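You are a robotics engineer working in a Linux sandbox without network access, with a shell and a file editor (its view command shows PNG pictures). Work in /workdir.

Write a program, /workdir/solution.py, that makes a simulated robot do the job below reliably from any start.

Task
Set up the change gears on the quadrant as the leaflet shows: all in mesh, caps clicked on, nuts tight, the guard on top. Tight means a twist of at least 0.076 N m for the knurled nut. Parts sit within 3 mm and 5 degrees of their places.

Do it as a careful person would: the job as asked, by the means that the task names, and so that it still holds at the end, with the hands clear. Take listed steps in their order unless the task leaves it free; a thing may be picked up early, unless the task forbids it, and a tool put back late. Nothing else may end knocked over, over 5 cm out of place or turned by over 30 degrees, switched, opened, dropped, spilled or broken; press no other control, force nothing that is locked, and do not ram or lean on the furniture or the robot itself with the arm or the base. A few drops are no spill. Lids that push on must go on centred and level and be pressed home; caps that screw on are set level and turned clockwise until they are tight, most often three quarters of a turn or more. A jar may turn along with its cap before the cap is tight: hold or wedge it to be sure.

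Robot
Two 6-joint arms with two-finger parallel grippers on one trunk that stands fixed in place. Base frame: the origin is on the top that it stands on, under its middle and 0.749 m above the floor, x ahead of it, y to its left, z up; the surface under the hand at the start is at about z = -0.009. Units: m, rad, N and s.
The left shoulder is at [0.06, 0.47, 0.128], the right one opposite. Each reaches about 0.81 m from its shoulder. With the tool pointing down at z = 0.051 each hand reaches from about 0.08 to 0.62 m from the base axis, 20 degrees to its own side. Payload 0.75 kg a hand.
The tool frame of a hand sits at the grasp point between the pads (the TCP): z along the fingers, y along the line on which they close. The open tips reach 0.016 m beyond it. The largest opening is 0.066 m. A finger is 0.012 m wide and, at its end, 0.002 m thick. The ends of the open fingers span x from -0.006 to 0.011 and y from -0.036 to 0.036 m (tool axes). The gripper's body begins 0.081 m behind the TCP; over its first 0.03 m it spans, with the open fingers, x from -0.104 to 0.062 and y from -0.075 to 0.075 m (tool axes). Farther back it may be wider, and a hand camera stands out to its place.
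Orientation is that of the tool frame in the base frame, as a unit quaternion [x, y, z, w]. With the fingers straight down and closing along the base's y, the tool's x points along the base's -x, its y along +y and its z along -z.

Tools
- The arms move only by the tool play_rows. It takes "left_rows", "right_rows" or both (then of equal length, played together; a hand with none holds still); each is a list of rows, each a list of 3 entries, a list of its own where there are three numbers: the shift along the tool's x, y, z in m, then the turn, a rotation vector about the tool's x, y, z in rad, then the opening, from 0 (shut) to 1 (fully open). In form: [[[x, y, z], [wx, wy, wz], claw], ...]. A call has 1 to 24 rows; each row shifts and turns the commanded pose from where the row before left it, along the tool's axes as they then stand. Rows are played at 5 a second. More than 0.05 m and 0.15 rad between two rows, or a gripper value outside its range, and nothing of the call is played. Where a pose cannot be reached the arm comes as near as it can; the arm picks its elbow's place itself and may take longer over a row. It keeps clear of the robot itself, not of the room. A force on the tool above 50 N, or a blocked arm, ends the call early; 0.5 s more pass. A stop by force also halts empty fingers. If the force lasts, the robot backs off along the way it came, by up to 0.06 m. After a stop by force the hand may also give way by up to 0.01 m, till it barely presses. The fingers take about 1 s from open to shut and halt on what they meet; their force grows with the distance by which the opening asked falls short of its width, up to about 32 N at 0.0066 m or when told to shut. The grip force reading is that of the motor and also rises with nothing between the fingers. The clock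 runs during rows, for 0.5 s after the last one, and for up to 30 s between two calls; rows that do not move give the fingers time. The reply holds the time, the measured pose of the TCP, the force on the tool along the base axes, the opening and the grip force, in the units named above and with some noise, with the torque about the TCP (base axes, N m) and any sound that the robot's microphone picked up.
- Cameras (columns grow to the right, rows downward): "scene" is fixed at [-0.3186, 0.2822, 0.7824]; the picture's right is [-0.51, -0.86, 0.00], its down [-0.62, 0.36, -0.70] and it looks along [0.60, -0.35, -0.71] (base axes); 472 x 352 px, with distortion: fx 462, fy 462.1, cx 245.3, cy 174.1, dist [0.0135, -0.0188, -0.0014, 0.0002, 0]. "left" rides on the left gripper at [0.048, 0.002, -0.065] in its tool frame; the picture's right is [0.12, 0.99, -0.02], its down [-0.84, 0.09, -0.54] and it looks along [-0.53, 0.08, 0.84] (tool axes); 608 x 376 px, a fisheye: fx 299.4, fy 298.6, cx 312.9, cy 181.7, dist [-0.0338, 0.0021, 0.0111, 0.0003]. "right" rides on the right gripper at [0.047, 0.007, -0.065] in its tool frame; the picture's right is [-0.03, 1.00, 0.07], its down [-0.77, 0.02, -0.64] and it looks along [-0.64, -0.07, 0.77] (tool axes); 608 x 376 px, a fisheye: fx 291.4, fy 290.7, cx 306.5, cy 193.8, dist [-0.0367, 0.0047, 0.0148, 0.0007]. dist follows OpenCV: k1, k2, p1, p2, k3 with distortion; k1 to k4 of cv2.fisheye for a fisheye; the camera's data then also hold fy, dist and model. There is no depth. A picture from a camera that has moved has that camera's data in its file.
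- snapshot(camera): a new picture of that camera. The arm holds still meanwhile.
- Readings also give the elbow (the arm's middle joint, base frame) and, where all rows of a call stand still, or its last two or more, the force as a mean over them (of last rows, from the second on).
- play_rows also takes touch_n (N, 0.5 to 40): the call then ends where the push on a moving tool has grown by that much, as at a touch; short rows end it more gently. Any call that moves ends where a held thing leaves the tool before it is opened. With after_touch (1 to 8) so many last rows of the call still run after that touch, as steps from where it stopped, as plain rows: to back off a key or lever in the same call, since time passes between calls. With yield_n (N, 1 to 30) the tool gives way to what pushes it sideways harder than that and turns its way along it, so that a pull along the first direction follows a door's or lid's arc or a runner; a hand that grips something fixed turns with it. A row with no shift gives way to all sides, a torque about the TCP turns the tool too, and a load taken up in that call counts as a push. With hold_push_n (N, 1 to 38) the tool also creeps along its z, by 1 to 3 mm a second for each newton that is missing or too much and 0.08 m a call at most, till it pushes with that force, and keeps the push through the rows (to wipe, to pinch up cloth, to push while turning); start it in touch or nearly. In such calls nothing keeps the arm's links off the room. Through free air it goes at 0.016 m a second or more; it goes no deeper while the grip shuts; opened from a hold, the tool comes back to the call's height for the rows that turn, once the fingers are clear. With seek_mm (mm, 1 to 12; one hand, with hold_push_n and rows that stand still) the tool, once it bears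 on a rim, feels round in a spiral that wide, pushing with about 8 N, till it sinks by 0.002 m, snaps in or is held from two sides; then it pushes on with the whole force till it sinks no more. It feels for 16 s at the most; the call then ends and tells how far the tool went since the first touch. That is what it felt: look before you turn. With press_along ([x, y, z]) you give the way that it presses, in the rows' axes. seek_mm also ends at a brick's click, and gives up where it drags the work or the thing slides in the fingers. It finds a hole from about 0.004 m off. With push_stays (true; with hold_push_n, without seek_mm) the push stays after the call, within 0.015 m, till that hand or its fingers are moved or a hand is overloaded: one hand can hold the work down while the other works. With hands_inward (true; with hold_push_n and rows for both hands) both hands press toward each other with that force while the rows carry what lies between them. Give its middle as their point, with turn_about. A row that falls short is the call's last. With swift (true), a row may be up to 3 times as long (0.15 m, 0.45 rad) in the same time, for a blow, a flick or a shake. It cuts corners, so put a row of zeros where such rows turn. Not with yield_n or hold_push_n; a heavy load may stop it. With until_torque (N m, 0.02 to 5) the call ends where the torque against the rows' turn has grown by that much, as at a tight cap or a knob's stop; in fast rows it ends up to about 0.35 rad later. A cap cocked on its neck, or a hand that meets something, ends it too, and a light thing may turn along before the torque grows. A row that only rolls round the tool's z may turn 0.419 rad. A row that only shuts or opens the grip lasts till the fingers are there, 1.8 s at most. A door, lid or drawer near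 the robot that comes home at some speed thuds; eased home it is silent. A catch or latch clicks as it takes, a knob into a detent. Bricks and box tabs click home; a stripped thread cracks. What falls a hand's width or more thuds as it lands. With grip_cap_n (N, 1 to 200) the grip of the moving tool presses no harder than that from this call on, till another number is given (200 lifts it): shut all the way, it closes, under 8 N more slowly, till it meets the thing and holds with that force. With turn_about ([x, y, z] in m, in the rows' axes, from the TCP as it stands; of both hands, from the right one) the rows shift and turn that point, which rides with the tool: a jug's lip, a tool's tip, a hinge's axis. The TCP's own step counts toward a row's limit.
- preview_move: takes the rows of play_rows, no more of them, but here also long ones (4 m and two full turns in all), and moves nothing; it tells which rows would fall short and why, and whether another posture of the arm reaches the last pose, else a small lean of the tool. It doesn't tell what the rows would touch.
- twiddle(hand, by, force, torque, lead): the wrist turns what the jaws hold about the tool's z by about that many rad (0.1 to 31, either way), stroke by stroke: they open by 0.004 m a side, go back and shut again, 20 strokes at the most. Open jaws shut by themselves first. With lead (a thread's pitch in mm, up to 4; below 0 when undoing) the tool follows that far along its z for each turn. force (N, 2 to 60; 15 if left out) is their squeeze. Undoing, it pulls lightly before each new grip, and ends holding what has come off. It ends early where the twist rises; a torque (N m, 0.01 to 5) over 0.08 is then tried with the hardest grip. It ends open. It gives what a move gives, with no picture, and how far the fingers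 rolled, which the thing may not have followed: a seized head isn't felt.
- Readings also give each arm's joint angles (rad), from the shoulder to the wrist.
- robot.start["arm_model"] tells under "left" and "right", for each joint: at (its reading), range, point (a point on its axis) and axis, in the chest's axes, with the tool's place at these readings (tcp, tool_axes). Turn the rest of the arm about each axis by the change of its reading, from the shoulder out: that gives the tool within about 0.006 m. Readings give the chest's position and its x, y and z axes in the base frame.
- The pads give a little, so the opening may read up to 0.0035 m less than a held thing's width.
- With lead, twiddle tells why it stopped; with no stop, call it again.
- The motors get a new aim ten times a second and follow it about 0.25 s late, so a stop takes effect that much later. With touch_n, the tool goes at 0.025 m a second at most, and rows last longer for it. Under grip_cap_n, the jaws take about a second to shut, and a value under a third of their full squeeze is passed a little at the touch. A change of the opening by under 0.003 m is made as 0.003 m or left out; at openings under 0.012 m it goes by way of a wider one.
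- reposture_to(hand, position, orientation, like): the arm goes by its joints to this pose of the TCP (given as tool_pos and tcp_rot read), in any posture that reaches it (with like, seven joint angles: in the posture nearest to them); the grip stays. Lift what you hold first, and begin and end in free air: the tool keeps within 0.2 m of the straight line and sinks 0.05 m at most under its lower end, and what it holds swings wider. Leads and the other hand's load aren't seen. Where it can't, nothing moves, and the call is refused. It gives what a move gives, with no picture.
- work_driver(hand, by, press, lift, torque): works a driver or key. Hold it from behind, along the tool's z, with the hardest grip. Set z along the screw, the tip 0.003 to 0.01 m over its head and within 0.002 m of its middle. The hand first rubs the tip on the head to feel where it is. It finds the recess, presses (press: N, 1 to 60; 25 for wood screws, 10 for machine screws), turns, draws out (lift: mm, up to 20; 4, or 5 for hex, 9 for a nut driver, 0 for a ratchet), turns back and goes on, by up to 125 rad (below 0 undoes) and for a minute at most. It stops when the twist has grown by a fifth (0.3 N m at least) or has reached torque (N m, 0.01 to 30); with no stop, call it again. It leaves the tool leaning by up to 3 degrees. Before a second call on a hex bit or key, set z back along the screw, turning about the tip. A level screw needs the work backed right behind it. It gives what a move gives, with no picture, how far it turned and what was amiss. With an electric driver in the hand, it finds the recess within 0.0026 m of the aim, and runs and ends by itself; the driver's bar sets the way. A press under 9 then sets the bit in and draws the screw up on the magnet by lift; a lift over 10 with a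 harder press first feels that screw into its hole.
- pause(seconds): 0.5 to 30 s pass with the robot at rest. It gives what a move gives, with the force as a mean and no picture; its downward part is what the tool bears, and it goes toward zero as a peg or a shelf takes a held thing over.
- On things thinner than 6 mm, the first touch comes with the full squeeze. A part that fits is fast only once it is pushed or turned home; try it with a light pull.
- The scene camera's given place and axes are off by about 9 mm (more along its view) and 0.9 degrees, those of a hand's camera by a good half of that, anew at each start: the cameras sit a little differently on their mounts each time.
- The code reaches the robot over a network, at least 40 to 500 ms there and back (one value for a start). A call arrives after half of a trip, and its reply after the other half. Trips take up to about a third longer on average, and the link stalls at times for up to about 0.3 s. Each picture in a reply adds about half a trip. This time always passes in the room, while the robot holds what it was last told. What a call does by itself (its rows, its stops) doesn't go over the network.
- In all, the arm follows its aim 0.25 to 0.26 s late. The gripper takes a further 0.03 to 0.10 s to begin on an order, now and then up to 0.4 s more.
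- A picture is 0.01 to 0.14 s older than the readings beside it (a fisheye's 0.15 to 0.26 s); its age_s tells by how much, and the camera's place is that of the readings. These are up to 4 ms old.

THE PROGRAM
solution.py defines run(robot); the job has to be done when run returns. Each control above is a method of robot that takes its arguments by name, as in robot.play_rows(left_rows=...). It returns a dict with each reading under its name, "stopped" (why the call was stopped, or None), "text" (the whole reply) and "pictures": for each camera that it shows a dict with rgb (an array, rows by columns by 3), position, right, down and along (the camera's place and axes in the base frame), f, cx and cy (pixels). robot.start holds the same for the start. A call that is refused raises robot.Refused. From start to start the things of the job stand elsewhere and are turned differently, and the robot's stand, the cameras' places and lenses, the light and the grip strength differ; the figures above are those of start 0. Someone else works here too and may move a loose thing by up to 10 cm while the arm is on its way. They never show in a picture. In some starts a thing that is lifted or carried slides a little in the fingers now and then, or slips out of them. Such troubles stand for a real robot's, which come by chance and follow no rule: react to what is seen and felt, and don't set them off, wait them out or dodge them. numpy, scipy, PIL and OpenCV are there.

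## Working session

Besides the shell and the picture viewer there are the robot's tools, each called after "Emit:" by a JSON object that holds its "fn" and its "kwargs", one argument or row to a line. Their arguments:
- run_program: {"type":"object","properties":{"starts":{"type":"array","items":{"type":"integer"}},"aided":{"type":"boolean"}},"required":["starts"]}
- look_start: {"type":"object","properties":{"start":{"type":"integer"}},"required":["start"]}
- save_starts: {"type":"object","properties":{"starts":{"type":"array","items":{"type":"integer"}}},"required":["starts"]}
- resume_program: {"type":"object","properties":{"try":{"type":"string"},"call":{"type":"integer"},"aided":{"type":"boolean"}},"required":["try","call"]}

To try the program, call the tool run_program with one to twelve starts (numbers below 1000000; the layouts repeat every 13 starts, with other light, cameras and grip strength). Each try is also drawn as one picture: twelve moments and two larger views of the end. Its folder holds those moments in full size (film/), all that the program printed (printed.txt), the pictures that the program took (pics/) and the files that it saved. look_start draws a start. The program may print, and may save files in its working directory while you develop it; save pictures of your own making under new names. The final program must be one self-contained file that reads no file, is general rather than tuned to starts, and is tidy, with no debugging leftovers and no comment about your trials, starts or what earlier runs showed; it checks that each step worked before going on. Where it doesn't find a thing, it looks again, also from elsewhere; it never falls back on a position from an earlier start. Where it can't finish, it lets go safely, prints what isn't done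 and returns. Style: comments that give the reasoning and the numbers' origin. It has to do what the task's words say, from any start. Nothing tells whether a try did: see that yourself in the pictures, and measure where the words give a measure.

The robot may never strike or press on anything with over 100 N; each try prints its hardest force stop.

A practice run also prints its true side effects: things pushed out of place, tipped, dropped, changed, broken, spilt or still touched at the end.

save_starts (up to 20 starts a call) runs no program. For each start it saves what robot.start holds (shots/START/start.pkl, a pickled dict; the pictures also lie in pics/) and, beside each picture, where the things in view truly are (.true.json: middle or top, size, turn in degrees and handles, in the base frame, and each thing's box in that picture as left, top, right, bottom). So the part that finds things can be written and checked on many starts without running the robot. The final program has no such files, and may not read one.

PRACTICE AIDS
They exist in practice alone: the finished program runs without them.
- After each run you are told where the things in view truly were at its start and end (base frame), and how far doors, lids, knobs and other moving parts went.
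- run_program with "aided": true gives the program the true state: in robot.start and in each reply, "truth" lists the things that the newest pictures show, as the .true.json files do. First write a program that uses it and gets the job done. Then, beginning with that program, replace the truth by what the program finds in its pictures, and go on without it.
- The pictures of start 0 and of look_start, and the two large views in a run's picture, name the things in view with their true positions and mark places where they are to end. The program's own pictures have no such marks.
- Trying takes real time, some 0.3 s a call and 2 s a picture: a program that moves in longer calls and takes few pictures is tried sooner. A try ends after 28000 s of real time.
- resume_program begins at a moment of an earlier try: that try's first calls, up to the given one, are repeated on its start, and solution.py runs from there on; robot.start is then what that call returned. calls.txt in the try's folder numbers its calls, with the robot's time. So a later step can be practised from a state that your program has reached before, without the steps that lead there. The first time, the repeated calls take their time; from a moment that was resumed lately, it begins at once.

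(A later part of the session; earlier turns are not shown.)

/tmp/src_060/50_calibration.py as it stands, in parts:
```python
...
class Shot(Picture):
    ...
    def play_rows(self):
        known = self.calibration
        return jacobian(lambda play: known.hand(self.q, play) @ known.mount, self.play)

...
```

```bash
cd /workdir && sed -n 1700,2130p solution.py
```

```text
        self.busy = arm
        stations = self.route(arm, arm.pose, pose)
        if max(station[2, 3] for station in stations) > 0.22 or not arm.has_room(stations):
            hub = arm.joints(hub_pose(arm.side))[:5]
            before, after = (arm.calibration.hand(np.r_[hub, q[5]], arm.play)
                             for q in (arm.q, arm.joints(pose)))
            stations = [shift(z=min(0, 0.22 - station[2, 3])) @ station for station in
                        self.route(arm, arm.pose, before) + [after] + self.route(arm, after, pose)]
        for station in stations:
            arm.fly(station)

    def park(self):
        if self.busy:
            self.travel(self.busy, rest_pose(self.busy.side))
        self.busy = None


# ------------------------------------------------------------------------------------------------
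# Choosing a hand and a grip
# ------------------------------------------------------------------------------------------------

FINGER_ROOM = 4 * MM                        # between a part and each open finger
LEANS = np.array([0, 12, -12, 24, -24]) * DEG
HEADROOM = 0.135                            # the hand must be able to rise to this height
RELAY_COST = 4                              # costs count in units of a hand that leans 12 degrees

# hand is the hand's pose in the part's frame, and seat the pose in which the part is to be left.
Plan = collections.namedtuple("Plan", "cost arm hand seat")


def hold_of(kind, hand):
    """The width by which a hand at this pose takes a part, and at what height of the part."""
    if abs(hand[2, 1]) > 0.7:
        return kind.height, kind.height / 2                 # by its ends
    if kind is SLEEVE and hand[2, 2] > 0.3:
        return 2 * kind.radius, FLANGE_HEIGHT / 2 * MM      # from its underside, by the flange
    return kind.width, kind.waist


def width_in(part, hand):
    return hold_of(part.shape, hand)[0] * part.size


def opening_for(part, hand=DOWN):
    return min(FULL_GAP, width_in(part, hand) + 2 * FINGER_ROOM)


def hands_round(part, lean):
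    """Poses of a hand that holds a part, all round it. On a wheel each pad faces a gap, so that
    it bears on two teeth; a nut is held on the wrist's axis, about which it will be turned."""
    kind = part.shape
    count = kind.teeth or 36
    # A leaning fingertip's corner dips by half the tip's width.
    hand = (shift(z=kind.waist * part.size + 4 * MM * abs(lean)) @ DOWN @ turn(y=lean)
            @ shift(x=0 if kind is NUT else -PAD_X, z=kind.bite - TIP_Z))
    return [turn(z=(k + 0.5) * 2 * np.pi / count - np.pi / 2) @ hand for k in range(count)]


def stance_cost(arm, pose, balls, columns):
    """How awkward a pose is for a hand, by its room and by how stretched or rolled the arm is."""
    if not (arm.reaches(pose) and arm.reaches(raised(pose, max(0, HEADROOM - pose[2, 3])))):
        return np.inf
    q = arm.joints(pose)
    room = np.maximum(*gaps_between(pose, balls, columns)).min(initial=1) / MM
    return (0.2 * max(0, 8 - room) + 2 * max(0, 2.5 - room) + 8 * max(0, 1.1 - q[2])
            + 0.2 * q[5] ** 2)


def plans_for(arms, columns, part, seat, ways, leans=LEANS):
    """All ways to take a part to a seat in one go, the best first. The part may end there turned
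    by any multiple of a whole turn divided by ways; with 0, by any angle."""
    plans = []
    for arm, lean in itertools.product(arms, leans):
        hands, balls = hands_round(part, lean), hand_balls(arm, opening_for(part))
        take, put = (np.array([stance_cost(arm, pose @ hand, balls, columns) for hand in hands])
                     for pose in (part.pose, seat))
        count = len(hands)
        for i, hand in enumerate(hands):
            j = min(range(i, i + count, count // (ways or count)), key=lambda j: put[j % count])
            cost = take[i] + put[j % count] + (lean / LEANS[1]) ** 2
            if part.shape is SLEEVE:
                # The key had better not meet a pad, and it is best seen on the camera's side.
                cost += 6 if abs(hand[0, 1]) > 0.6 else (hand[0, 0] < 0) + abs(hand[0, 1])
            if part.shape is GUARD:
                # Pads that close along the sheet keep its ends level, and the camera sees both.
                cost += abs(hand[0, 1])
            if cost < np.inf:
                plans.append(Plan(cost, arm, hand, seat @ turn(z=(j - i) * 2 * np.pi / count)))
    return sorted(plans, key=lambda plan: plan.cost)


def leaning_hand(point, heading, lean):
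    """The pose of a hand whose pads close level, with their tips 3 mm beyond a point."""
    return upright_hand(*point, heading) @ turn(y=lean) @ shift(x=-PAD_X, z=3 * MM - TIP_Z)


def righting_plans(arm, columns, part, places):
    """Ways to take a fallen part to the roomiest of some places and to turn it toward upright. The
    hand can lean 40 degrees either way, so a part that is upside down only gets onto its side. One
    that lies hemmed in may have to be taken by its ends, which only gets it into the open."""
    def cost_of(pose, balls):
        return 2 * stance_cost(arm, pose, balls, columns) + ((np.pi - tilt_of(pose)) / 0.35) ** 2

    def clears_bench(pose):
        return np.all(apply(pose, usual[:, :3])[:, 2] > 1.45 * usual[:, 3])

    usual, leans, plans = hand_balls(arm, opening_for(part)), np.arange(-50, 51, 5) * DEG, []
    spot = min(itertools.product(np.c_[places, np.full(len(places), 7 * MM)], ROUND[::30]),
               key=lambda spot: sum(cost_of(leaning_hand(*spot, lean * DEG), usual)
                                    for lean in (-40, 40)))
    puts = [(cost_of(pose, usual), pose) for pose in (leaning_hand(*spot, lean) for lean in leans)]
    for heading, lean in itertools.product(bearing(part.pose[:, 2]) + ROUND[::30], leans[::2]):
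        hand = inv(part.pose) @ leaning_hand(middle_of(part), heading, lean)
        waist = part.point([0, 0, hold_of(part.shape, hand)[1]])
        waist[2] = max(waist[2], heights_of(part).min() + 7 * MM)
        pose = leaning_hand(waist, heading, lean)
        if 0.1 < abs(hand[2, 1]) < 0.9 or not clears_bench(pose):
            continue
        hand = inv(part.pose) @ pose
        opened, shut = (hand_balls(arm, gap(part, hand)) for gap in (opening_for, width_in))
        # Where the part lies against something, a finger may have to wedge it off.
        take, aside = min((cost_of(pose @ shift(y=y * MM), opened) + abs(y), y * MM)
                          for y in range(-6, 7, 3))
        take += 12 * max(0, -np.maximum(*gaps_between(pose, shut, columns)).min(initial=1) / MM - 1)
        for put, there in puts:
            left = Thing(part.shape, there @ inv(hand), part.size)
            seat = raised(left.pose, -heights_of(left).min())
            # The camera sees better where it is on the upper side.
            cost = take + put + tilt_of(seat) / (3 * DEG) + 2 * (lean < -0.2)
            if cost < np.inf and clears_bench(seat @ hand):
                plans.append(Plan(cost, arm, hand @ shift(y=aside), seat))
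    return plans


# ------------------------------------------------------------------------------------------------
# Finding a part again, taking it, keeping track of it in the hand, and letting it go
# ------------------------------------------------------------------------------------------------

VIEW_HEIGHT = 40 * MM   # over the pose of a grip: the part then shows whole beyond the fingertips
TOUCH = 3.5             # N; as the hand comes down freely, the force reads within 1.5 N
CLEAR_TURN = 0.18       # a key that faces the camera stands out by 0.25 or more, a glint by 0.1


class Handler(Workshop):
    """Handles loose parts."""

    def __init__(self, robot):
        super().__init__(robot)
        self.last_seen = {}     # for each kind, where to look for one that is missing
        self.first_grip = None  # how the load sat in the hand when it was taken
        self.put_back = None    # a pose of the hand in which it can set its load down
        self.jams = 0           # how often the part of the step in hand wouldn't go down

    def others(self):
        return [self.quadrant, *self.loose, *self.fitted]

    def first_with_room(self, plans, part):
        """The first plan by which the hand gets to the part without meeting the robot's body, if
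        possible with a margin toward the nearest piece of that."""
        for margin, some in zip((8 * MM, 0), itertools.tee(plans)):
            refused = set()
            for plan in itertools.takewhile(lambda _: len(refused) < 30, some):
                arm, pose = plan.arm, part.pose @ plan.hand
                if (arm, pose.tobytes()) in refused:
                    continue
                if arm is not self.busy:
                    self.park()
                inward = min(-pose[:2, 3], shoulder(arm.side)[:2] - pose[:2, 3], key=norm)
                nearer = shift(*inward * margin / norm(inward)) @ pose
                if arm.has_room([hub_pose(arm.side), raised(nearer, 2 * VIEW_HEIGHT), nearer]):
                    return plan
                refused.add((arm, pose.tobytes()))
        raise Trouble(f"no hand can get at the {part.shape.name}")

    def hover(self, part, side=None):
        """Brings a hand over a part, with its camera to that side (a bearing) if one is given."""
        columns, plans = self.columns(part), []
        for arm, lean in itertools.product(self.arms, LEANS):
            balls = hand_balls(arm, FULL_GAP)
            for hand in hands_round(part, lean):
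                pose = raised(part.pose @ hand, VIEW_HEIGHT)
                cost = stance_cost(arm, pose, balls, columns) + (lean / LEANS[1]) ** 2
                cost += 0 if side is None else 4 * wrap(yaw_of(pose) - side) ** 2
                cost += 0.7 * (arm is not self.busy)
                plans.append(Plan(cost, arm, inv(part.pose) @ pose, None))
        plans = sorted((plan for plan in plans if plan.cost < np.inf), key=lambda plan: plan.cost)
        plan = self.first_with_room(plans, part)
        plan.arm.opening = FULL_GAP
        self.travel(plan.arm, part.pose @ plan.hand)
        return plan.arm

    def forget(self, part):
        self.last_seen[part.shape] = part.pose[:2, 3]
        if part in self.loose:
            self.loose.remove(part)

    def examine(self, arm, part):
        """Looks closely at a loose part and corrects its pose."""
        shot, kind = self.look(arm), part.shape
        # A fallen part's height is unsure too.
        across = np.eye(3)[:2] if stands(part) else shot.pose[:3, :2].T
        seek(part, [shot], shifts(2 * MM, across), trial_turns(kind), self.others())
        spread = freedom(up=0 if stands(part) else 5 * MM, yaw=yaw_freedom(kind))
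        clarity = fit(part, [shot], spread, others=self.others())
        if clarity < (SEEN if tilt_of(part.pose) < 30 * DEG else SEEN / 2):
            self.forget(part)
            raise Trouble(f"the {kind.name} is not where it was")
        return shot

    def refit(self, part, shot):
        """Corrects the teeth and the place of a part, which has some play on its stud."""
        seek(part, [shot], shifts(0), trial_turns(part.shape), self.others())
        fit(part, [shot], freedom(0.3 * MM, yaw=yaw_freedom(part.shape)), (2, 1.5), self.others())

    def find_key(self, part, doubt=np.inf):
        """Looks at a part from more and more sides till it is clear how it is turned. One side
        will do only where it bears out what was thought, and nothing has gone wrong yet."""
        first, shots = yaw_of(part.pose), []
        # On the black wheel, the number beside the keyway has to be seen as well.
        sides = first + (np.array([0, 120, 240, 60, 180, 300]) - 60 * (part.shape is BLACK)) * DEG
        for side in sides:
            shots.append(self.look(self.hover(part, side)))
            part.pose = part.pose @ turn(z=first - yaw_of(part.pose))
            self.refit(part, shots[-1])
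            margin = find_turn(part, shots, self.others(), np.inf if self.jams else doubt)
            expected = abs(wrap(yaw_of(part.pose) - first)) < 30 * DEG and not self.jams
            if margin > CLEAR_TURN and (expected or len(shots) > 1 + max(1, self.jams)):
                break

    def parts_of(self, kind):
        return [part for part in self.loose if part.shape is kind]

    def open_places(self, part, step):
        """A grid of the places where a part can be set down."""
        columns = self.columns(part)
        grid = np.mgrid[0.1:0.42:step, -0.35:0.35:step].reshape(2, -1).T
        # Tall things need the room of the whole hand, low ones that of the fingers.
        needed = columns[:, 2] + np.where(columns[:, 3] > 0.1, 0.09, part.shape.radius + 0.022)
        return grid[(norm(grid[:, None] - columns[:, :2], axis=2) > needed).all(1)]

    def free_spots(self, part):
        """Places to grip a part anew: where both arms reach best, and before each of them."""
        grid = self.open_places(part, 0.01)
        costs = [np.max([norm(grid - shoulder(side)[:2], axis=1) for side in SIDE], 0)]
        costs += [norm(grid - [0.25, y], axis=1) for y in (0.1, -0.1, 0.25, -0.25)]
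        return [shift(*grid[cost.argmin()]) for cost in costs]

    def plans(self, part, seat, ways):
        """Plans to take a part to its seat, or else to a place where it can be gripped anew."""
        columns, leans = self.columns(part), LEANS[:1 if part.shape is NUT else None]
        direct = plans_for(self.arms, columns, part, seat, ways, leans)
        yield from (plan for plan in direct if plan.cost <= RELAY_COST + 1)
        rest = [plan for plan in direct if plan.cost > RELAY_COST + 1]
        for spot in [] if part.shape is GUARD else self.free_spots(part):
            there = Thing(part.shape, spot, part.size)
            onward = plans_for(self.arms, columns, there, seat, 0, leans)
            if onward and norm(spot[:2, 3] - part.pose[:2, 3]) > 0.02:
                rest += [plan._replace(cost=plan.cost + RELAY_COST + onward[0].cost)
                         for plan in plans_for(self.arms, columns, part, spot, 0)]
        yield from sorted(rest, key=lambda plan: plan.cost)

    def approach(self, part, seat, ways):
        """Brings a hand over a part, and plans again if it turns out to lie otherwise."""
        for tries in range(3):
            plan = self.first_with_room(self.plans(part, seat, ways), part)
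            plan.arm.opening, planned = FULL_GAP, yaw_of(part.pose)
            self.travel(plan.arm, raised(part.pose @ plan.hand, VIEW_HEIGHT))
            shot, seen = self.examine(plan.arm, part), copy.copy(part)
            margin = find_turn(seen, [shot], self.others())
            agrees = margin > CLEAR_TURN and abs(wrap(yaw_of(seen.pose) - planned)) < 30 * DEG
            if not tries and margin < np.inf and (self.jams or not agrees):
                self.find_key(part)
                continue
            if agrees:
                part.pose = seen.pose
            if abs(wrap(yaw_of(part.pose) - planned)) < 10 * DEG:
                return plan
        raise Trouble(f"it stays unclear how the {part.shape.name} is turned")

    def take(self, part, plan):
        """Grips a part and lifts it."""
        def over(height):
            return shift(*height * upward) @ part.pose @ plan.hand

        arm, kind, pose = plan.arm, part.shape, part.pose @ plan.hand
        upward = UP[0] - pose[:3, 1] * pose[2, 1]       # along the pads
        clear = heights_of(part).max() - apply(pose, [PAD_X, 0, TIP_Z])[2] + 5 * MM
        arm.opening = opening_for(part, plan.hand)
        arm.fly(over(clear + 8 * MM), GENTLE)
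        self.examine(arm, part)
        arm.settle(over(clear), 2 * MM, 3 * MM)
        for height in (4 * MM, 0.0):
            arm.lower(over(height), touch_n=12)
            arm.learn(over(height))
        self.examine(arm, part)
        grip = inv(arm.pose) @ part.pose
        arm.set_fingers(0.0)
        if not holds(arm, part, plan.hand):
            self.forget(part)
            raise Trouble(f"the fingers shut to {arm.gap / MM:.0f} mm, which is no {kind.name}")
        # The pads have centred the part between them.
        arm.load, arm.grip = part, shift(y=-grip[1, 3]) @ grip
        self.first_grip, self.put_back = arm.grip, arm.pose
        self.loose.remove(part)
        arm.fly(shift(*self.way_out(part) * stands(part), VIEW_HEIGHT) @ arm.pose, GENTLE)

    def way_out(self, part):
        """The sideways shift with which a part is lifted so that it rubs on no neighbour."""
        columns = self.columns()
        away = part.pose[:2, 3] - columns[:, :2]
        near = norm(away, axis=1) < columns[:, 2] + part.shape.radius + 8 * MM
        return away[near].sum(0) * 12 * MM / (norm(away[near], axis=1).sum() + 1e-9)

    def check_grip(self, arm, pushed=False):
        """Looks how the part sits in the hand. It may have slid down between the pads; and if it
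        has pushed on something, it may have slid any way, or pivoted."""
        part, kind = arm.load, arm.load.shape
        if not still_holds(arm):
            raise Trouble(f"the {kind.name} has slipped")
        shot = self.look(arm)
        pads = arm.pose @ shift(PAD_X, 0, TIP_Z - kind.bite)
        before, distance = part.pose, norm(middle_of(part) - shot.eye)
        # The guard's round knob may also have rolled between them.
        turns = trial_turns(kind) if kind is GUARD else [0.0]
        seek(part, [shot], shifts(5 * MM, UP) - 3 * MM * UP, turns, self.fitted)
        spread = freedom(1 * MM, 3 * MM, 0.02, yaw_freedom(kind))
        fits = [(fit(part, [shot], spread, others=self.fitted), part.pose)]
        for pivot in np.arange(-20, 21, 4) * DEG:
            part.pose = pads @ turn(y=pivot) @ inv(pads) @ before
            seek(part, [shot], shifts(7 * MM, pads[:3, [0, 2]].T), trial_turns(kind), self.fitted)
            clarity = fit(part, [shot], 2 * spread, (2, 1.5), self.fitted)
            # That has to explain the picture clearly better, above all where it is a shift along
            # the line of sight, which hardly shows.
            farther = norm(middle_of(part) - shot.eye) - distance
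            share = (0.85 if pushed else 0.72) - 0.04 * abs(farther) / MM
            fits.append((share * clarity, part.pose))
        clarity, part.pose = max(fits, key=lambda pair: pair[0])
        if clarity < 0.18:
            raise Trouble(f"it is unclear how the {kind.name} sits in the hand")
        arm.grip = inv(arm.pose) @ part.pose
        if tilt_of(inv(self.first_grip) @ arm.grip) > 15 * DEG:
            raise Trouble(f"the {kind.name} has swivelled in the fingers")

    def let_go(self, arm):
        """Takes the push off the part, frees it and lifts the hand off it."""
        arm.move(arm.pose, SLOW)
        arm.set_fingers(opening_for(arm.load, inv(arm.grip)))
        arm.load = None
        arm.fly(raised(arm.pose, VIEW_HEIGHT), GENTLE)

    def put_down(self, arm, hand):
        """Sets the part on the bench by feel, with the hand at about this pose."""
        part = arm.load
        self.travel(arm, raised(hand, 20 * MM))
        with contextlib.suppress(Trouble):
            self.check_grip(arm)
        arm.settle(raised(hand, 11 * MM), tries=1)
        unloaded = arm.push
        for height in np.arange(8, -13, -2) * MM:
            arm.lower(raised(hand, height))
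            if arm.push - unloaded > TOUCH:
                break
        rested = arm.pose @ arm.grip
        self.let_go(arm)
        part.pose = levelled(rested) if tilt_of(rested) < 30 * DEG else rested
        self.loose.append(part)

    def fetch(self, kind, seat, ways):
        """Takes a part in a grip that suits its seat. Gives the plan for that."""
        part = min(self.parts_of(kind), key=lambda part: norm(part.pose[:2, 3] - seat[:2, 3]))
        for _ in range(4):
            plan = self.approach(part, seat, ways)
            self.take(part, plan)
            self.check_grip(plan.arm)
            if np.allclose(plan.seat[:3, 3], seat[:3, 3]):
                return plan
            self.put_down(plan.arm, plan.seat @ plan.hand)
        raise Trouble(f"no grip suits the {kind.name}")

    def recover(self):
        """After a step that failed: lifts the hand clear, and puts back what it still holds."""
        arm = self.busy
        for _ in range(3 if arm else 0):
            with contextlib.suppress(Trouble):
                if arm.load and not still_holds(arm):
                    arm.load.pose = arm.pose @ arm.grip
                    self.forget(arm.load)
                    arm.load = None
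                if not arm.load and arm.opening == 0:
                    arm.set_fingers(min(FULL_GAP, arm.gap + 2 * FINGER_ROOM))
                arm.fly(raised(arm.pose, max(0.0, 0.09 - arm.pose[2, 3])), GENTLE)
                if arm.load:
                    self.put_down(arm, self.put_back)
                return


def holds(arm, part, hand):
    """Whether the fingers' gap is that part's width; the pads give by about a millimetre."""
    return abs(arm.gap + 1.1 * MM - width_in(part, hand)) < 3 * MM


def still_holds(arm):
    return holds(arm, arm.load, inv(arm.grip))


# ------------------------------------------------------------------------------------------------
# Getting back a part that has been moved or has slipped out
# ------------------------------------------------------------------------------------------------

class Retriever(Handler):
    """Looks for missing parts, and stands fallen ones up."""

    def look_round(self, place):
        """Pictures of the surroundings of a place, from up to six sides."""
        shots, sides = [], []
        for arm in sorted(self.arms, key=lambda arm: norm(shoulder(arm.side)[:2] - place)):
            balls = hand_balls(arm, FULL_GAP)
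            for back, yaw in itertools.product((0.12, 0.07, 0.17, 0.02), ROUND[::15]):
                pose = upright_hand(*place, 0.14, yaw) @ shift(x=back)
                if (all(abs(wrap(yaw - side)) > 50 * DEG for side in sides)
                        and stance_cost(arm, pose, balls, self.fixtures) < 3):
                    if arm is not self.busy:
                        self.park()
                    if arm.has_room([hub_pose(arm.side), pose]):
                        arm.opening = FULL_GAP
                        self.travel(arm, pose)
                        shots.append(self.look(arm))
                        sides.append(yaw)
        return shots

    def support(self, kind, spot):
```

```bash
cd /workdir && sed -n 2130,2505p solution.py
```

```text
    def support(self, kind, spot):
        """The heights of the flat under a spot and of the highest thing that could hold a part up
        there. Away from the plate and from bare wood, what looks like a part is something else."""
        beyond = max(abs(self.quadrant.local(spot)[:2]) / MM - [PLATE_WIDTH / 2, PLATE_LENGTH / 2])
        if beyond > 20 and max(self.wood_round(spot[:2], radius * MM) for radius in (2, 45)) < 0.7:
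            return 0.0, -1.0
        columns = np.vstack([columns_of(thing) for thing in self.others()])
        under = norm(columns[:, :2] - spot[:2], axis=1) < columns[:, 2] + kind.radius + 4 * MM
        return PLATE_TOP * MM * self.size * (beyond < -1), columns[under, 3].max(initial=0)

    def inspect(self, kind, spot, shots=()):
        """Looks closely at a spot. True if a part is there, which then joins the loose ones."""
        upright, others = Thing(kind, shift(*spot), self.size), self.others()
        for side in ROUND[::120]:
            new = self.look(self.hover(upright, side))
            shots = [new] + [shot for shot in shots if norm(shot.eye - new.eye) > 0.02]
        shots = [unexplained(shot, others) for shot in shots]
        support = functools.partial(self.support, kind)
        fits = [found for found in fit_fallen(kind, self.size, spot, shots, others, support)
                if found[0] > 0.25]
        if fits:
            _, part = max(fits, key=lambda pair: pair[0])
            if stands(part):
                part.pose = levelled(part.pose)
            self.loose.append(part)
        return bool(fits)

    def search(self, kind, shots, area):
        """Looks for a missing part in pictures of an area: as standing, and then as fallen."""
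        def candidates():
            yield from find_parts(shots, {kind: 2}, self.size, self.odds, area)
            yield from find_fallen(kind, self.size, shots, self.others(),
                                   functools.partial(self.support, kind), area)

        for part in candidates():
            if self.inspect(kind, middle_of(part), shots):
                break

    def stand_up(self, part):
        """Sets a fallen part down in the open, as near upright as one grip gets it."""
        plans = [plan for arm in self.arms for plan in
                 righting_plans(arm, self.columns(part), part, self.open_places(part, 0.04))]
        plan = self.first_with_room(sorted(plans, key=lambda plan: plan.cost), part)
        plan.arm.opening = opening_for(part, plan.hand)
        self.travel(plan.arm, raised(part.pose @ plan.hand, VIEW_HEIGHT))
        self.take(part, plan)
        self.put_back = plan.seat @ plan.hand
        self.put_down(plan.arm, self.put_back)
        self.forget(part)
        self.inspect(part.shape, middle_of(part))

    def retrieve(self, kind):
        """Makes sure that a part of this kind is at hand. A missing one is looked for round the
        place where it was last seen, and if there is no other, all over the bench."""
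        for _ in range(6):
            missing = sum(part.shape is kind for part in self.others()) < STOCK[kind]
            if missing and kind in self.last_seen:
                place = self.last_seen[kind]
                area = np.clip(place + [[-0.17], [0.17]], *MAP_AREA)
                self.search(kind, self.look_round(place), area)
            if not self.parts_of(kind):
                self.park()
                self.search(kind, self.tour(self.look), MAP_AREA)
            if not self.parts_of(kind):
                raise Trouble(f"no {kind.name} is to be seen")
            fallen = [part for part in self.parts_of(kind) if not stands(part)]
            if not fallen or kind is GUARD:     # the guard is taken by its knob as it lies
                return
            self.stand_up(fallen[0])
        raise Trouble(f"the {kind.name} won't stand")


# ------------------------------------------------------------------------------------------------
# The job
# ------------------------------------------------------------------------------------------------

# The leaflet's steps: a part, its stud (counted from the spindle's), the height of its underside
# over the plate in mm, and the wheel that it meshes with.
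Step = collections.namedtuple("Step", "kind stud level mate", defaults=[None])
LOWER, UPPER = FLANGE_HEIGHT, FLANGE_HEIGHT + WHEEL_HEIGHT
STEPS = [*(Step(SLEEVE, stud, 0) for stud in range(4)),
         Step(BLACK, 0, LOWER), Step(RED, 1, LOWER, BLACK),
         Step(GOLD, 2, LOWER), Step(GREEN, 3, LOWER, GOLD),
         Step(SILVER, 1, UPPER), Step(BLUE, 2, UPPER, SILVER),
         Step(COLLAR, 0, UPPER), Step(COLLAR, 3, UPPER),
         Step(CAP, 1, SLEEVE_HEIGHT), Step(CAP, 2, SLEEVE_HEIGHT),
         Step(NUT, 0, SLEEVE_HEIGHT), Step(NUT, 3, SLEEVE_HEIGHT),
         Step(GUARD, None, POST_TOP - PLATE_TOP)]

SEATED = 2.5 * MM       # heights are seen to about a millimetre; a part that hangs is 8 mm high
HOVER = 3 * MM
# Over their seats stand a cap that hasn't clicked, and a nut that has its six turns of 1 mm to go.
PROUD = {CAP: 3 * MM, NUT: 6.5 * MM}
STROKE = 5.2            # rad of the wrist's roll
TIGHT = 0.076           # N m, as the task asks
TWIST_NOISE = 0.027     # N m in one reading


def describe(step):
    return step.kind.name + (" on the posts" if step.stud is None else f" on stud {step.stud + 1}")


def mesh_turn(kind, pose, mate):
    """The least turn of a wheel at this pose that brings its teeth into the gaps of its mate."""
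    toward = bearing(mate.pose[:2, 3] - pose[:2, 3])
    return wrap(kind.teeth * (toward - yaw_of(pose))
                + mate.shape.teeth * (toward + np.pi - yaw_of(mate.pose)) - np.pi) / kind.teeth


class Fitter(Retriever):
    """Builds the gear train."""

    def seat(self, step):
        stud = (0, 0) if step.stud is None else STUDS[step.stud]
        return self.quadrant.pose @ shift(*np.r_[stud, PLATE_TOP + step.level] * MM * self.size)

    def key_and_mesh(self, step):
        """Looks at the sleeve's key and the mate's teeth. Gives the seat turned to suit each."""
        wheels = {part.shape: part for part in self.fitted}
        # The black key can't be told from the black wheel, but that wheel shows where it is.
        guide = wheels[BLACK] if step.stud == 0 and BLACK in wheels else self.fitted[step.stud]
        self.find_key(guide, doubt=0.4)
        keyed = shift(*self.seat(step)[:3, 3]) @ turn(z=yaw_of(guide.pose))
        if not step.mate:
            return keyed, keyed
        self.refit(wheels[step.mate], self.look(self.busy))
        return keyed, keyed @ turn(z=mesh_turn(step.kind, keyed, wheels[step.mate]))

    def bring_over(self, arm, seat, entry):
        """Holds the part just over the height at which it meets what it goes onto."""
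        self.travel(arm, raised(seat, entry + 16 * MM) @ inv(arm.grip))
        arm.settle(raised(seat, entry + 9 * MM) @ inv(arm.grip), tries=1)
        self.check_grip(arm)
        arm.settle(raised(seat, entry + HOVER) @ inv(arm.grip))

    def work_down(self, arm, stages, last_rim, swing):
        """Lowers the part through stages, each a turn of its seat and a height over that. From a
        push of some 10 N on it would pivot in the fingers, and no longer slide on a rim; so it
        goes in small steps, and is stirred as soon as it bears on something. Once it is well past
        the last rim, only friction is left, and a firmer push sets it straight."""
        def above():
            return (arm.pose @ arm.grip)[2, 3] - seat[2, 3]

        unloaded, height, stirs = arm.push, np.inf, [1.0, 1.0, 0.7, 0.7, 0.4, 0.4]
        for seat, end in stages:
            while height > end - 3 * MM or above() > end + SEATED:
                step, push, trail = (2.4, 12, 8) if above() < last_rim - 4 * MM else (1.4, TOUCH, 4)
                height = min(height, above()) - step * MM
                arm.lower(raised(seat, height) @ inv(arm.grip))
                if arm.push - unloaded < push and above() < height + trail * MM:
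                    continue
                if above() < end + SEATED:
                    break
                if not stirs:
                    raise Trouble(f"the {arm.load.shape.name} won't go down")
                height, strength = above() - 0.5 * MM, stirs.pop()
                arm.stir(raised(seat, height) @ inv(arm.grip), seat, (1.5 + 4 * strength) * MM,
                         swing * strength)

    def put_on(self, step):
        """Fetches a part and slides it home. Gives the pose in which it is left."""
        def over_seat(level):
            return (level - step.level) * MM * self.size

        kind, proud = step.kind, PROUD.get(step.kind, 0)
        if kind.teeth or kind is COLLAR:
            keyed, meshed = self.key_and_mesh(step)
            arm = self.fetch(kind, keyed, 1).arm
            entry, last_rim, swing = over_seat(SLEEVE_HEIGHT), over_seat(KEY_TOP), 16 * DEG
            # A lower wheel meets the key first and turns its sleeve into mesh; an upper one meets
            # its mate's teeth first and turns the mate till the key fits.
            stages = [(keyed, 0)]
            if step.mate and step.level == LOWER:
                stages, last_rim = [(keyed, over_seat(KEY_TOP - 1)), (meshed, 0)], over_seat(UPPER)
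            elif step.mate:
                stages.insert(0, (meshed, over_seat(KEY_TOP + 3)))
        else:
            _, arm, _, seat = self.fetch(kind, self.seat(step), 2 * (kind is GUARD))
            if kind is NUT:
                seat = self.wound_back(arm, seat, seat @ inv(arm.grip)) @ arm.grip
            top = PIN_TOP if kind is GUARD else STUD_TOPS[step.stud]
            entry = last_rim = over_seat(top - PLATE_TOP)
            swing, stages = 2 * DEG, [(seat, proud)]
        seat = stages[-1][0]
        for tries_left in (1, 0):
            self.bring_over(arm, stages[0][0], entry)
            try:
                self.work_down(arm, stages, last_rim, swing)
                self.check_grip(arm, pushed=True)
                if norm(arm.load.pose[:3, 3] - raised(seat, proud)[:3, 3]) < 3.5 * MM:
                    break
                raise Trouble(f"the {kind.name} is seen off its seat")
            except Trouble:
                self.jams += tries_left
                if not tries_left or not still_holds(arm):
                    raise
                arm.move(raised(seat, entry + 10 * MM) @ inv(arm.grip), SLOW)
                self.check_grip(arm, pushed=True)
        left = seat @ turn(z=yaw_of(arm.load.pose) - yaw_of(seat))
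        if kind is NUT:
            self.run_down(arm, seat, raised(seat, proud) @ inv(arm.grip))
        self.let_go(arm)
        return left

    def see_on_stud(self, arm, seated):
        """Looks at a part that is held to be at its seat. Gives how clearly it shows, how far above
        the seat, and how it is turned."""
        part, kind, seat, shot = copy.copy(seated), seated.shape, seated.pose, self.look(arm)
        steps = shifts(16 * MM, UP) + 14 * MM * UP
        spread = freedom(0.7 * MM, 3 * MM, 0.02 * (kind is GUARD), yaw_freedom(kind))
        fits = []
        for share, some in ((1.0, shifts(2 * MM, UP)), (0.9, steps)):
            part.pose = seat
            seek(part, [shot], some, trial_turns(kind), self.others())
            fits.append((share * fit(part, [shot], spread, others=self.others()), part.pose))
        clarity, seen = max(fits, key=lambda pair: pair[0])
        return clarity, seen[2, 3] - seat[2, 3], yaw_of(seen) - yaw_of(seat)

    def is_seated(self, part):
        """Whether a part shows at its seat. One that hangs above it counts as a loose one again."""
        looks = [self.see_on_stud(self.busy, part)]
        # From one side, an empty seat may look as much like a part (0.3) as a dark wheel does.
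        if looks[0][0] < 0.35:
            looks += [self.see_on_stud(self.hover(part, side), part)
                      for side in yaw_of(self.busy.pose) + ROUND[120::120]]
        shows, (_, height, yaw) = np.mean(looks, 0)[0] > 0.25, max(looks)
        part.pose = part.pose @ turn(z=yaw)
        self.last_seen[part.shape] = part.pose[:2, 3]
        self.loose = [other for other in self.loose if not overlap(part, other)]
        hangs = height > PROUD.get(part.shape, 0) + 3.5 * MM
        if shows and hangs:
            self.loose.append(Thing(part.shape, raised(part.pose, height), part.size))
        return shows and not hangs

    def mount(self, step):
        """Gets a part onto its stud and sees that it is there."""
        part = Thing(step.kind, self.seat(step), self.size)
        # The last try may have left one there, or one that slipped out has fallen into place.
        if norm(self.last_seen.get(step.kind, np.inf) - part.pose[:2, 3]) < 0.02:
            self.hover(part)
            if self.is_seated(part):
                return part
        self.retrieve(step.kind)
        part.pose = self.put_on(step)
        if not self.is_seated(part):
            raise Trouble("it isn't seen in its place")
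        return part

    def has_clicked(self):
        """A cap is heard as it goes home, and it pops if it is pulled off again."""
        heard = "".join(arm.heard for arm in self.arms)
        return heard.count("snap") + heard.count("click") > heard.count("pop")

    def press(self, cap):
        """Presses on a cap till it clicks, or harder than any cap needs. The shut fingertips do it,
        as a grip would slide."""
        arm = self.hover(cap)
        arm.set_fingers(0.0)
        self.look(arm)
        touch = arm.pose
        touch[:3, 3] += cap.point([0, 0, CAP.height]) - apply(touch, [PAD_X, 0, TIP_Z])
        arm.settle(raised(touch, PROUD[CAP] + 4 * MM), 1 * MM, 2 * MM)
        with contextlib.suppress(Trouble):
            # The arm gives about 1.6 N for each millimetre; a cap takes up to 32 N, and the reading
            # holds some friction besides.
            for depth in np.arange(2, 31, 2) * MM:
                arm.lower(raised(touch, -depth))
                if self.has_clicked() or arm.push > 42:
                    break
        arm.move(raised(touch, 8 * MM), SLOW)
        arm.opening = FULL_GAP
        arm.fly(raised(touch, VIEW_HEIGHT), GENTLE)

    def click_home(self, cap):
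        """Gets a cap to click. One that is seen down after three presses has done so unheard."""
        for _ in range(3):
            if not self.has_clicked():
                self.press(cap)
        if not self.has_clicked():
            clarity, height, _ = self.see_on_stud(self.busy, cap)
            if clarity < SEEN or height > 0.6 * PROUD[CAP]:
                raise Trouble("the cap doesn't click home")

    def run_down(self, arm, seat, hand):
        """Turns the gripped nut by a stroke under a light push. True if it has met a twist."""
        poses = [swung(raised(hand, -2.5 * MM), seat, -a) for a in np.linspace(0, STROKE, 23)]
        try:
            arm.follow(poses + poses[-1:], swift=True, until_torque=TIGHT + 2 * TWIST_NOISE)
        except Trouble:
            if "torque" not in str(arm.reply["stopped"]):
                raise
            return True
        return False

    def nip_up(self, arm, seat, hand):
        """Grips the nut and turns it on in small steps. True if it takes the twist asked for. After
        a stop on torque, the wrist would spring back and take the nut along."""
        def twist_at(degrees, push=0.0):
            arm.follow([swung(raised(hand, -push), seat, -degrees * DEG)] * 2)
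            return arm.twist

        # With the fingers still open, the wrist's own friction shows.
        idle, twists = np.mean([twist_at(degrees) for degrees in range(2, 14, 2)]), []
        arm.set_fingers(0.0)
        for degrees in range(14, 48, 2):
            twists.append(twist_at(degrees, 2.5 * MM) - idle)
            if twists[-1] > 3 * TIGHT:
                return True
        # Pads that grip poorly slip before that.
        return np.mean(twists[-6:]) > TIGHT + TWIST_NOISE / 2

    def wound_back(self, arm, seat, hand):
        """The pose swung about the seat so that the wrist has a whole stroke before it."""
        return swung(hand, seat, SIDE[arm.side] * arm.joints(hand)[5] + STROKE / 2)

    def tighten(self, nut):
        """Runs a nut down stroke by stroke and nips it up, for that with the nut in the middle of
        the pads: pads that slip long walk off it."""
        arm, seat, run_home = self.busy, nut.pose, False
        arm.opening = opening_for(nut)
        hand = self.wound_back(arm, seat, seat @ hands_round(nut, 0.0)[0])
        for count in range(18):
            arm.roll_to(arm.joints(hand)[5])
            clarity, height, _ = self.see_on_stud(arm, nut)
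            if clarity < SEEN:
                raise Trouble("the nut is no longer on its stud")
            nipping = run_home and height < SEATED
            grip = raised(hand, height) @ shift(x=-3 * MM * nipping)
            arm.settle(grip, 1 * MM, 2 * MM)
            if nipping:
                tight, run_home = self.nip_up(arm, seat, grip), False
            else:
                arm.set_fingers(0.0)
                # Nine strokes are more than its six turns, even if the pads slip unfelt.
                tight, run_home = False, self.run_down(arm, seat, grip) or count >= 8
            arm.set_fingers(opening_for(nut))
            if tight:
                arm.fly(raised(arm.pose, VIEW_HEIGHT), GENTLE)
                return
        raise Trouble("the nut doesn't come tight")

    def carry_out(self, step):
        """Does a step, with new tries where it fails."""
        self.jams = 0
        for arm in self.arms:
            arm.heard = ""
        for _ in range(10):
            try:
                part = self.mount(step)
                if step.kind is CAP:
                    self.click_home(part)
                if step.kind is NUT:
                    self.tighten(part)
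                self.fitted.append(part)
                del self.last_seen[step.kind]
                return
            except Trouble as trouble:
                print(f"{describe(step)}: {trouble}")
                self.recover()
        raise Trouble("ten tries of a step failed")


def run(robot):
    fitter = Fitter(robot)
    try:
        fitter.survey()
        for step in STEPS:
            fitter.carry_out(step)
        print("The gears are set up: the caps clicked on, the nuts tight and the guard on top.")
    except Trouble as trouble:
        left = ", ".join(describe(step) for step in STEPS[len(fitter.fitted):])
        print(f"Giving up, as {trouble}. Not done: {left}.")
    try:
        fitter.park()
    except Trouble as trouble:
        print(f"The hand is not back at its rest: {trouble}")
```

```bash
cd /workdir; ls runs/062_start89; cat runs/062_start89/printed.txt | head; grep -n -i "reach" runs/062_start89/calls.txt | cut -c1-400 | head; sed -n 1130,1300p runs/062_start89/calls.txt | cut -c1-160
```

```text
calls.txt
film
film.png
pics
printed.txt
solution.py
nut on stud 4: a pose is out of the right reach
nut on stud 4: a pose is out of the right reach
The gears are set up: the caps clicked on, the nuts tight and the guard on top.
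1130 1622.1 s play_rows
1131 1627.4 s play_rows
1132 1628.8 s play_rows
1133 1632.2 s play_rows
1134 1632.3 s snapshot
1135 1634.1 s play_rows
1136 1635.9 s play_rows
1137 1637.3 s play_rows
1138 1639.0 s play_rows
1139 1640.4 s play_rows
1140 1645.8 s play_rows
1141 1647.2 s play_rows
1142 1650.5 s play_rows
1143 1650.6 s snapshot
1144 1652.5 s play_rows
1145 1654.4 s play_rows
1146 1656.0 s play_rows
1147 1661.4 s play_rows
1148 1662.8 s play_rows
1149 1666.2 s play_rows
1150 1666.2 s snapshot
1151 1668.0 s play_rows
1152 1670.0 s play_rows
1153 1671.4 s play_rows
1154 1675.5 s play_rows
1155 1676.8 s play_rows
1156 1679.4 s play_rows
1157 1679.5 s snapshot
1158 1681.1 s play_rows
1159 1682.9 s play_rows
1160 1684.3 s play_rows
1161 1685.9 s play_rows
1162 1686.8 s play_rows
1163 1687.8 s play_rows
1164 1688.8 s play_rows
1165 1689.8 s play_rows
1166 1690.8 s play_rows
1167 1691.7 s play_rows
1168 1693.1 s play_rows
1169 1694.1 s play_rows
1170 1695.1 s play_rows
1171 1696.0 s play_rows
1172 1697.0 s play_rows
1173 1698.0 s play_rows
1174 1699.0 s play_rows
1175 1700.8 s play_rows
1176 1702.8 s play_rows
1177 1703.2 s preview_move
1178 1703.4 s preview_move
1179 1705.3 s play_rows
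1180 1710.5 s play_rows
1181 1712.5 s play_rows
1182 1712.6 s snapshot
1183 1715.0 s play_rows
1184 1715.1 s snapshot
1185 1718.5 s play_rows
1186 1720.1 s play_rows
1187 1721.3 s play_rows
1188 1722.7 s play_rows
1189 1723.6 s play_rows
1190 1723.7 s snapshot
1191 1725.3 s play_rows
1192 1727.1 s play_rows
1193 1728.5 s play_rows
1194 1729.9 s play_rows
1195 1731.3 s play_rows
1196 1733.0 s play_rows
1197 1734.0 s play_rows
1198 1735.0 s play_rows
1199 1736.0 s play_rows
1200 1737.0 s play_rows
1201 1737.9 s play_rows
1202 1738.9 s play_rows
1203 1740.3 s play_rows
1204 1741.3 s play_rows
1205 1742.2 s play_rows
1206 1743.2 s play_rows
1207 1744.2 s play_rows
1208 1745.2 s play_rows
1209 1746.1 s play_rows
1210 1748.0 s play_rows
1211 1749.9 s play_rows
1212 1750.3 s preview_move
1213 1750.5 s preview_move
1214 1752.5 s play_rows
1215 1757.7 s play_rows
1216 1759.7 s play_rows
1217 1759.7 s snapshot
1218 1762.2 s play_rows
1219 1762.3 s snapshot
1220 1765.5 s play_rows
1221 1766.9 s play_rows
1222 1768.0 s play_rows
1223 1769.4 s play_rows
1224 1770.4 s play_rows
1225 1770.5 s snapshot
1226 1772.1 s play_rows
1227 1773.9 s play_rows
1228 1775.2 s play_rows
1229 1776.8 s play_rows
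1230 1778.2 s play_rows
1231 1780.0 s play_rows
1232 1781.0 s play_rows
1233 1781.9 s play_rows
1234 1782.9 s play_rows
1235 1783.9 s play_rows
1236 1784.8 s play_rows
1237 1785.8 s play_rows
1238 1787.4 s play_rows
1239 1788.4 s play_rows
1240 1789.3 s play_rows
1241 1790.3 s play_rows
1242 1791.3 s play_rows
1243 1792.3 s play_rows
1244 1793.2 s play_rows
1245 1794.2 s play_rows
1246 1795.6 s play_rows
1247 1797.6 s play_rows
1248 1798.3 s preview_move
1249 1800.3 s play_rows
1250 1805.7 s play_rows
1251 1807.9 s play_rows
1252 1808.0 s preview_move
1253 1808.1 s preview_move
1254 1813.5 s play_rows
1255 1814.6 s play_rows
1256 1816.8 s play_rows
1257 1816.9 s snapshot
1258 1819.9 s play_rows
1259 1820.0 s snapshot
1260 1821.6 s play_rows
1261 1823.2 s play_rows
1262 1824.8 s play_rows
1263 1826.0 s play_rows
1264 1826.1 s snapshot
1265 1827.7 s play_rows
1266 1829.9 s play_rows
1267 1830.0 s snapshot
1268 1832.0 s preview_move
1269 1833.9 s play_rows
1270 1836.7 s play_rows
1271 1838.7 s play_rows
1272 1840.5 s play_rows
1273 1840.5 s snapshot
1274 1843.7 s play_rows
1275 1845.7 s play_rows
1276 1847.2 s play_rows
1277 1849.4 s play_rows
1278 1851.0 s play_rows
1279 1853.2 s play_rows
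1280 1855.0 s play_rows
1281 1857.2 s play_rows
1282 1858.1 s play_rows
1283 1859.1 s play_rows
1284 1860.1 s play_rows
1285 1861.1 s play_rows
1286 1866.1 s play_rows
1287 1867.2 s play_rows
1288 1868.2 s play_rows
1289 1869.2 s play_rows
1290 1870.2 s play_rows
1291 1871.2 s play_rows
1292 1871.2 s snapshot
1293 1874.2 s play_rows
1294 1875.6 s play_rows
1295 1877.6 s play_rows
1296 1877.6 s snapshot
1297 1878.2 s preview_move
1298 1880.2 s play_rows
1299 1885.6 s play_rows
1300 1887.8 s play_rows
```

```bash
cd /workdir && grep -rl "out of reach" runs --include=*.txt | head -20; grep -rh "out of reach" runs --include=*.txt | cut -c1-500 | head -12; cat dev/full.py | head -80; cat nt
```

```text
runs/025_start8/trace.txt
runs/026_start9/trace.txt
runs/029_start41/trace.txt
runs/025_start5/trace.txt
runs/024_start6/trace.txt
runs/022_start0/trace.txt
runs/040_start103/trace.txt
330  ! play_rows right hand out of reach, approached as far as the arm can: row 5 (row 5: the arm would meet the robot's body; short by 0.005 m and 0.0 rad)
341  ! play_rows right hand out of reach, approached as far as the arm can: row 6 (row 6: the arm would meet the robot's body; short by 0.01 m and 0.0 rad)
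352  ! play_rows right hand out of reach, approached as far as the arm can: row 5 (row 5: the arm would meet the robot's body; short by 0.01 m and 0.0 rad)
363  ! play_rows right hand out of reach, approached as far as the arm can: row 7 (row 7: the arm would meet the robot's body; short by 0.006 m and 0.0 rad)
371  ! play_rows right hand out of reach, approached as far as the arm can: row 3 (row 3: the arm would meet the robot's body; short by 0.005 m and 0.0 rad)
591  ! play_rows left hand out of reach, approached as far as the arm can: row 1 (row 1: the arm is stretched; short by 0.005 m and 0.0 rad)
519  ! play_rows left hand out of reach, approached as far as the arm can: row 6 (row 6: the arm would meet the robot's body; short by 0.007 m and 0.0 rad)
    raise Trouble(f"the {self.side} arm halted: {self.reply['stopped'] or 'out of reach'}")
    raise Trouble(f"the {self.side} arm halted: {self.reply['stopped'] or 'out of reach'}")
333  ! play_rows right hand out of reach, approached as far as the arm can: row 3 (row 3: the arm would meet the robot's body; short by 0.008 m and 0.0 rad)
def main(robot,w):
    global W
    if not w: W=w=Fitter(robot); w.survey(); dump(w,'survey.pkl'); w.shots=None; checkpoint(w); say([(p.shape.name[:4],round(float(p.clarity),2)) for p in w.loose],w.size)
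    else:
        for k,v in dict(last_seen=w.__dict__.get('lost_at',{}),tours=1,jams=0,failures=0).items(): w.__dict__.setdefault(k,v)
        if not hasattr(w,'wood'):
            w.wood=np.uint8(w.grain.weight>0); ck=min(glob.glob('/workdir/runs/%s*/ck*.pkl'%RESUME[0]),key=lambda f:int(f.split('ck')[-1][:-4]))
            for column in itertools.chain(*map(columns_of, load(ck).loose)): cv2.circle(w.wood, (to_cells(column[:2]) - w.grain.low)[::-1], to_cells(column[2] + 6 * MM), 1, -1)
        if open(glob.glob('/workdir/runs/%s*/trace.txt'%RESUME[0])[0]).read().count('%d CHECKPOINT trouble'%RESUME[1]): W=w; w.recover()
    W=w
    for step in STEPS[len(w.fitted):][:globals().get('LIMIT',99)]:
        say('STEP',describe(step)); w.carry_out(step); checkpoint(w)
    w.park(); print('DONE')
#!/usr/bin/env python
# nt RUN: how the nuts were tightened
import pickle,glob,sys,re,numpy as np
for d in sorted(glob.glob('/workdir/runs/%03d_*'%int(sys.argv[1]))):
    L={n:(name,kw,r) for n,name,kw,r in pickle.load(open(d+'/log.pkl','rb'))}
    print(d.split('/')[-1]); out=[]; on=False; idle=[]
    for l in open(d+'/trace.txt'):
        w=l.split()
        if len(w)<2: continue
        if w[1]=='STEP':
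            if out: print('  ',' '.join(out)); out=[]
            on='nut' in l; seen=False
        if not on: continue
        if w[1]=='stroke': seen=True; out.append('s!' if L[int(w[0])][2]['stopped'] else 's')
        if w[1]=='twist':
            if int(w[2])<14: idle=idle[-5:]+[float(w[3])]
            else: out.append(('N(%.2f) '%np.mean(idle) if w[2]=='14' else '')+'%d'%round(100*(float(w[3])-np.mean(idle))))
        if w[1]=='TROUBLE': out.append('TR')
        if w[1]=='stud' and seen and out[-1]!='s':
            T=[t for t in L[int(w[0])][2].get('truth') or [] if 'nut' in t['name'] and t['centre'][2]>0.03]
            if T: out.append('@%d'%min(T,key=lambda t:t['centre'][1])['yaw'])
```

```bash
cd /workdir && cat > solution.py <<'EOF'
def run(robot):
    print(robot.start["text"][:1500])
    for k in range(4):
        r = robot.play_rows(right_rows=[[[0,0,0],[0,0,0.035],0.0],[[0,0,0],[0,0,0],0.0]])
        print(k, r["stopped"], r["right_torque"], r["right_joint angles"], r["text"][:200])
EOF
```

```text
(no output)
```

Emit:
{"fn": "resume_program", "kwargs": {
  "try": "062_start89",
  "call": 1174
}}

```text
start 89: the program ran to its end; ended at 1703 s after 4 calls; force stops 0; side effects: train nut0 is still touched; picture: runs/063_start89/film.png
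truly, at the start (base frame, m): black change wheel middle [0.27, 0.376, 0.002], turned 105.0 degrees; red change wheel middle [0.036, -0.307, 0.002], turned -113.0 degrees; gold change wheel middle [0.169, 0.141, 0.002], turned 63.0 degrees; green change wheel middle [0.412, 0.176, 0.002], turned -125.0 degrees; silver change wheel middle [0.12, -0.018, 0.002], turned -79.0 degrees; blue change wheel middle [0.27, 0.221, 0.002], turned 106.0 degrees; keyed sleeve middle [0.274, -0.295, 0.008], turned -33.0 degrees; keyed sleeve middle [0.182, -0.317, 0.008], turned 171.0 degrees; keyed sleeve middle [0.211, -0.465, 0.008], turned -172.0 degrees; keyed sleeve middle [0.443, -0.189, 0.008], turned 133.0 degrees; spacing collar middle [0.038, 0.217, 0.002], turned -71.0 degrees; spacing collar middle [0.14, -0.101, 0.002], turned 58.0 degrees; gear guard middle [0.375, 0.02, 0.01], turned 130.0 degrees; knurled nut middle [0.21, -0.357, 0.007], turned 44.0 degrees; retaining cap middle [0.134, 0.061, 0.002], turned -168.0 degrees; knurled nut middle [0.068, -0.102, 0.007], turned 76.0 degrees
truly, at the end (base frame, m): black change wheel middle [0.234, 0.002, 0.019], turned -151.0 degrees; red change wheel middle [0.245, -0.036, 0.019], turned -100.0 degrees; gold change wheel middle [0.225, -0.071, 0.019], turned -120.0 degrees; green change wheel middle [0.237, -0.109, 0.019], turned -112.0 degrees; silver change wheel middle [0.246, -0.036, 0.028], turned -106.0 degrees; blue change wheel middle [0.225, -0.071, 0.028], turned -122.0 degrees; keyed sleeve middle [0.246, -0.036, 0.022], turned -103.0 degrees; keyed sleeve middle [0.225, -0.071, 0.022], turned -121.0 degrees; keyed sleeve middle [0.234, 0.002, 0.022], turned -152.0 degrees; spacing collar middle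 [0.237, -0.109, 0.028], turned -116.0 degrees; spacing collar middle [0.234, 0.002, 0.028], turned -150.0 degrees; gear guard middle [0.375, 0.02, 0.01], turned 130.0 degrees; knurled nut middle [0.237, -0.11, 0.044], turned 90.0 degrees; retaining cap middle [0.225, -0.071, 0.039], turned -165.0 degrees; knurled nut middle [0.234, 0.002, 0.044], turned 118.0 degrees; retaining cap middle [0.246, -0.036, 0.039], turned 80.0 degrees
time_s: 1699.0
left_tool_pos: [0.3515, 0.5291, 0.1781]
left_tcp_rot: [-0.105, 0.994, 0.007, 0.001]
left_wrist_force: [0.8, 0.2, 0.7]
left_torque: [0.02, 0.24, 0.0]
left_finger_gap: 0.0308
left_grasp_force: 0.0
left_joint angles: [-0.19, -0.19, 0.0, 1.95, -0.014, 1.381, 0.023]
left_elbow: [0.0621, 0.4698, 0.434]
right_tool_pos: [0.236, -0.11, 0.0546]
right_tcp_rot: [0.993, 0.119, 0.012, 0.014]
right_wrist_force: [-0.1, -4.0, 6.8]
right_torque: [-0.24, 0.19, 0.4]
right_finger_gap: 0.0234
right_grasp_force: 32.8
right_joint angles: [1.134, 0.281, 0.0, 1.794, -0.04, 1.077, -2.227]
right_elbow: [0.1189, -0.3429, 0.4001]
right joints allow a turn about the tool's z of: [5.236, -0.873]
chest position: [0.0002, -0.0, 0.1279]
chest axes: [[1.0, 0.0, 0.0], [0.0, 1.0, 0.0], [0.0, 0.0, 1.0]]
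0 None [-0.29, 0.19, 0.43] [1.134, 0.281, 0.0, 1.794, -0.042, 1.075, -2.196] time_s: 1699.9
left_tool_pos: [0.3515, 0.5291, 0.1781]
left_tcp_rot: [-0.105, 0.994, 0.007, 0.001]
left_wrist_force: [0.6, 0.4, 0.1]
left_torque: [0.02, 0.18, 0.01]
left_finger_gap: 0.0308
left_grasp_
1 None [-0.23, 0.23, 0.39] [1.134, 0.281, 0.0, 1.794, -0.044, 1.073, -2.161] time_s: 1700.9
left_tool_pos: [0.3515, 0.5291, 0.1781]
left_tcp_rot: [-0.105, 0.994, 0.007, 0.001]
left_wrist_force: [0.5, -0.6, 1.3]
left_torque: [0.04, 0.18, 0.03]
left_finger_gap: 0.0308
left_grasp
2 None [0.27, -0.04, 0.46] [1.134, 0.283, 0.0, 1.794, -0.044, 1.073, -2.128] time_s: 1701.9
left_tool_pos: [0.3515, 0.5291, 0.1781]
left_tcp_rot: [-0.105, 0.994, 0.007, 0.001]
left_wrist_force: [1.2, -1.0, 0.5]
left_torque: [0.04, 0.24, 0.02]
left_finger_gap: 0.0308
left_grasp
3 None [-0.21, 0.18, 0.36] [1.134, 0.283, 0.0, 1.794, -0.044, 1.073, -2.082] time_s: 1702.9
left_tool_pos: [0.3515, 0.5291, 0.1781]
left_tcp_rot: [-0.105, 0.994, 0.007, 0.001]
left_wrist_force: [-0.2, -0.5, 1.7]
left_torque: [0.05, 0.19, 0.0]
left_finger_gap: 0.0308
left_grasp
```

```bash
cd /workdir && cp /tmp/final_060.py solution.py && wc -l solution.py
```

```text
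2505 solution.py
```

```bash
cd /workdir && cat > solution.py <<'EOF'
def run(robot):
    def show(r):
        print(r["stopped"], [l for l in r["text"].split("\n") if not l.startswith(("left_", "chest"))])
    show(robot.play_rows(right_rows=[[[0,0,0],[0,0,0],0.5]]*3))
    show(robot.play_rows(right_rows=[[[0,0,-0.01],[0,0,0],0.5]]*4))
EOF
```

```text
(no output)
```

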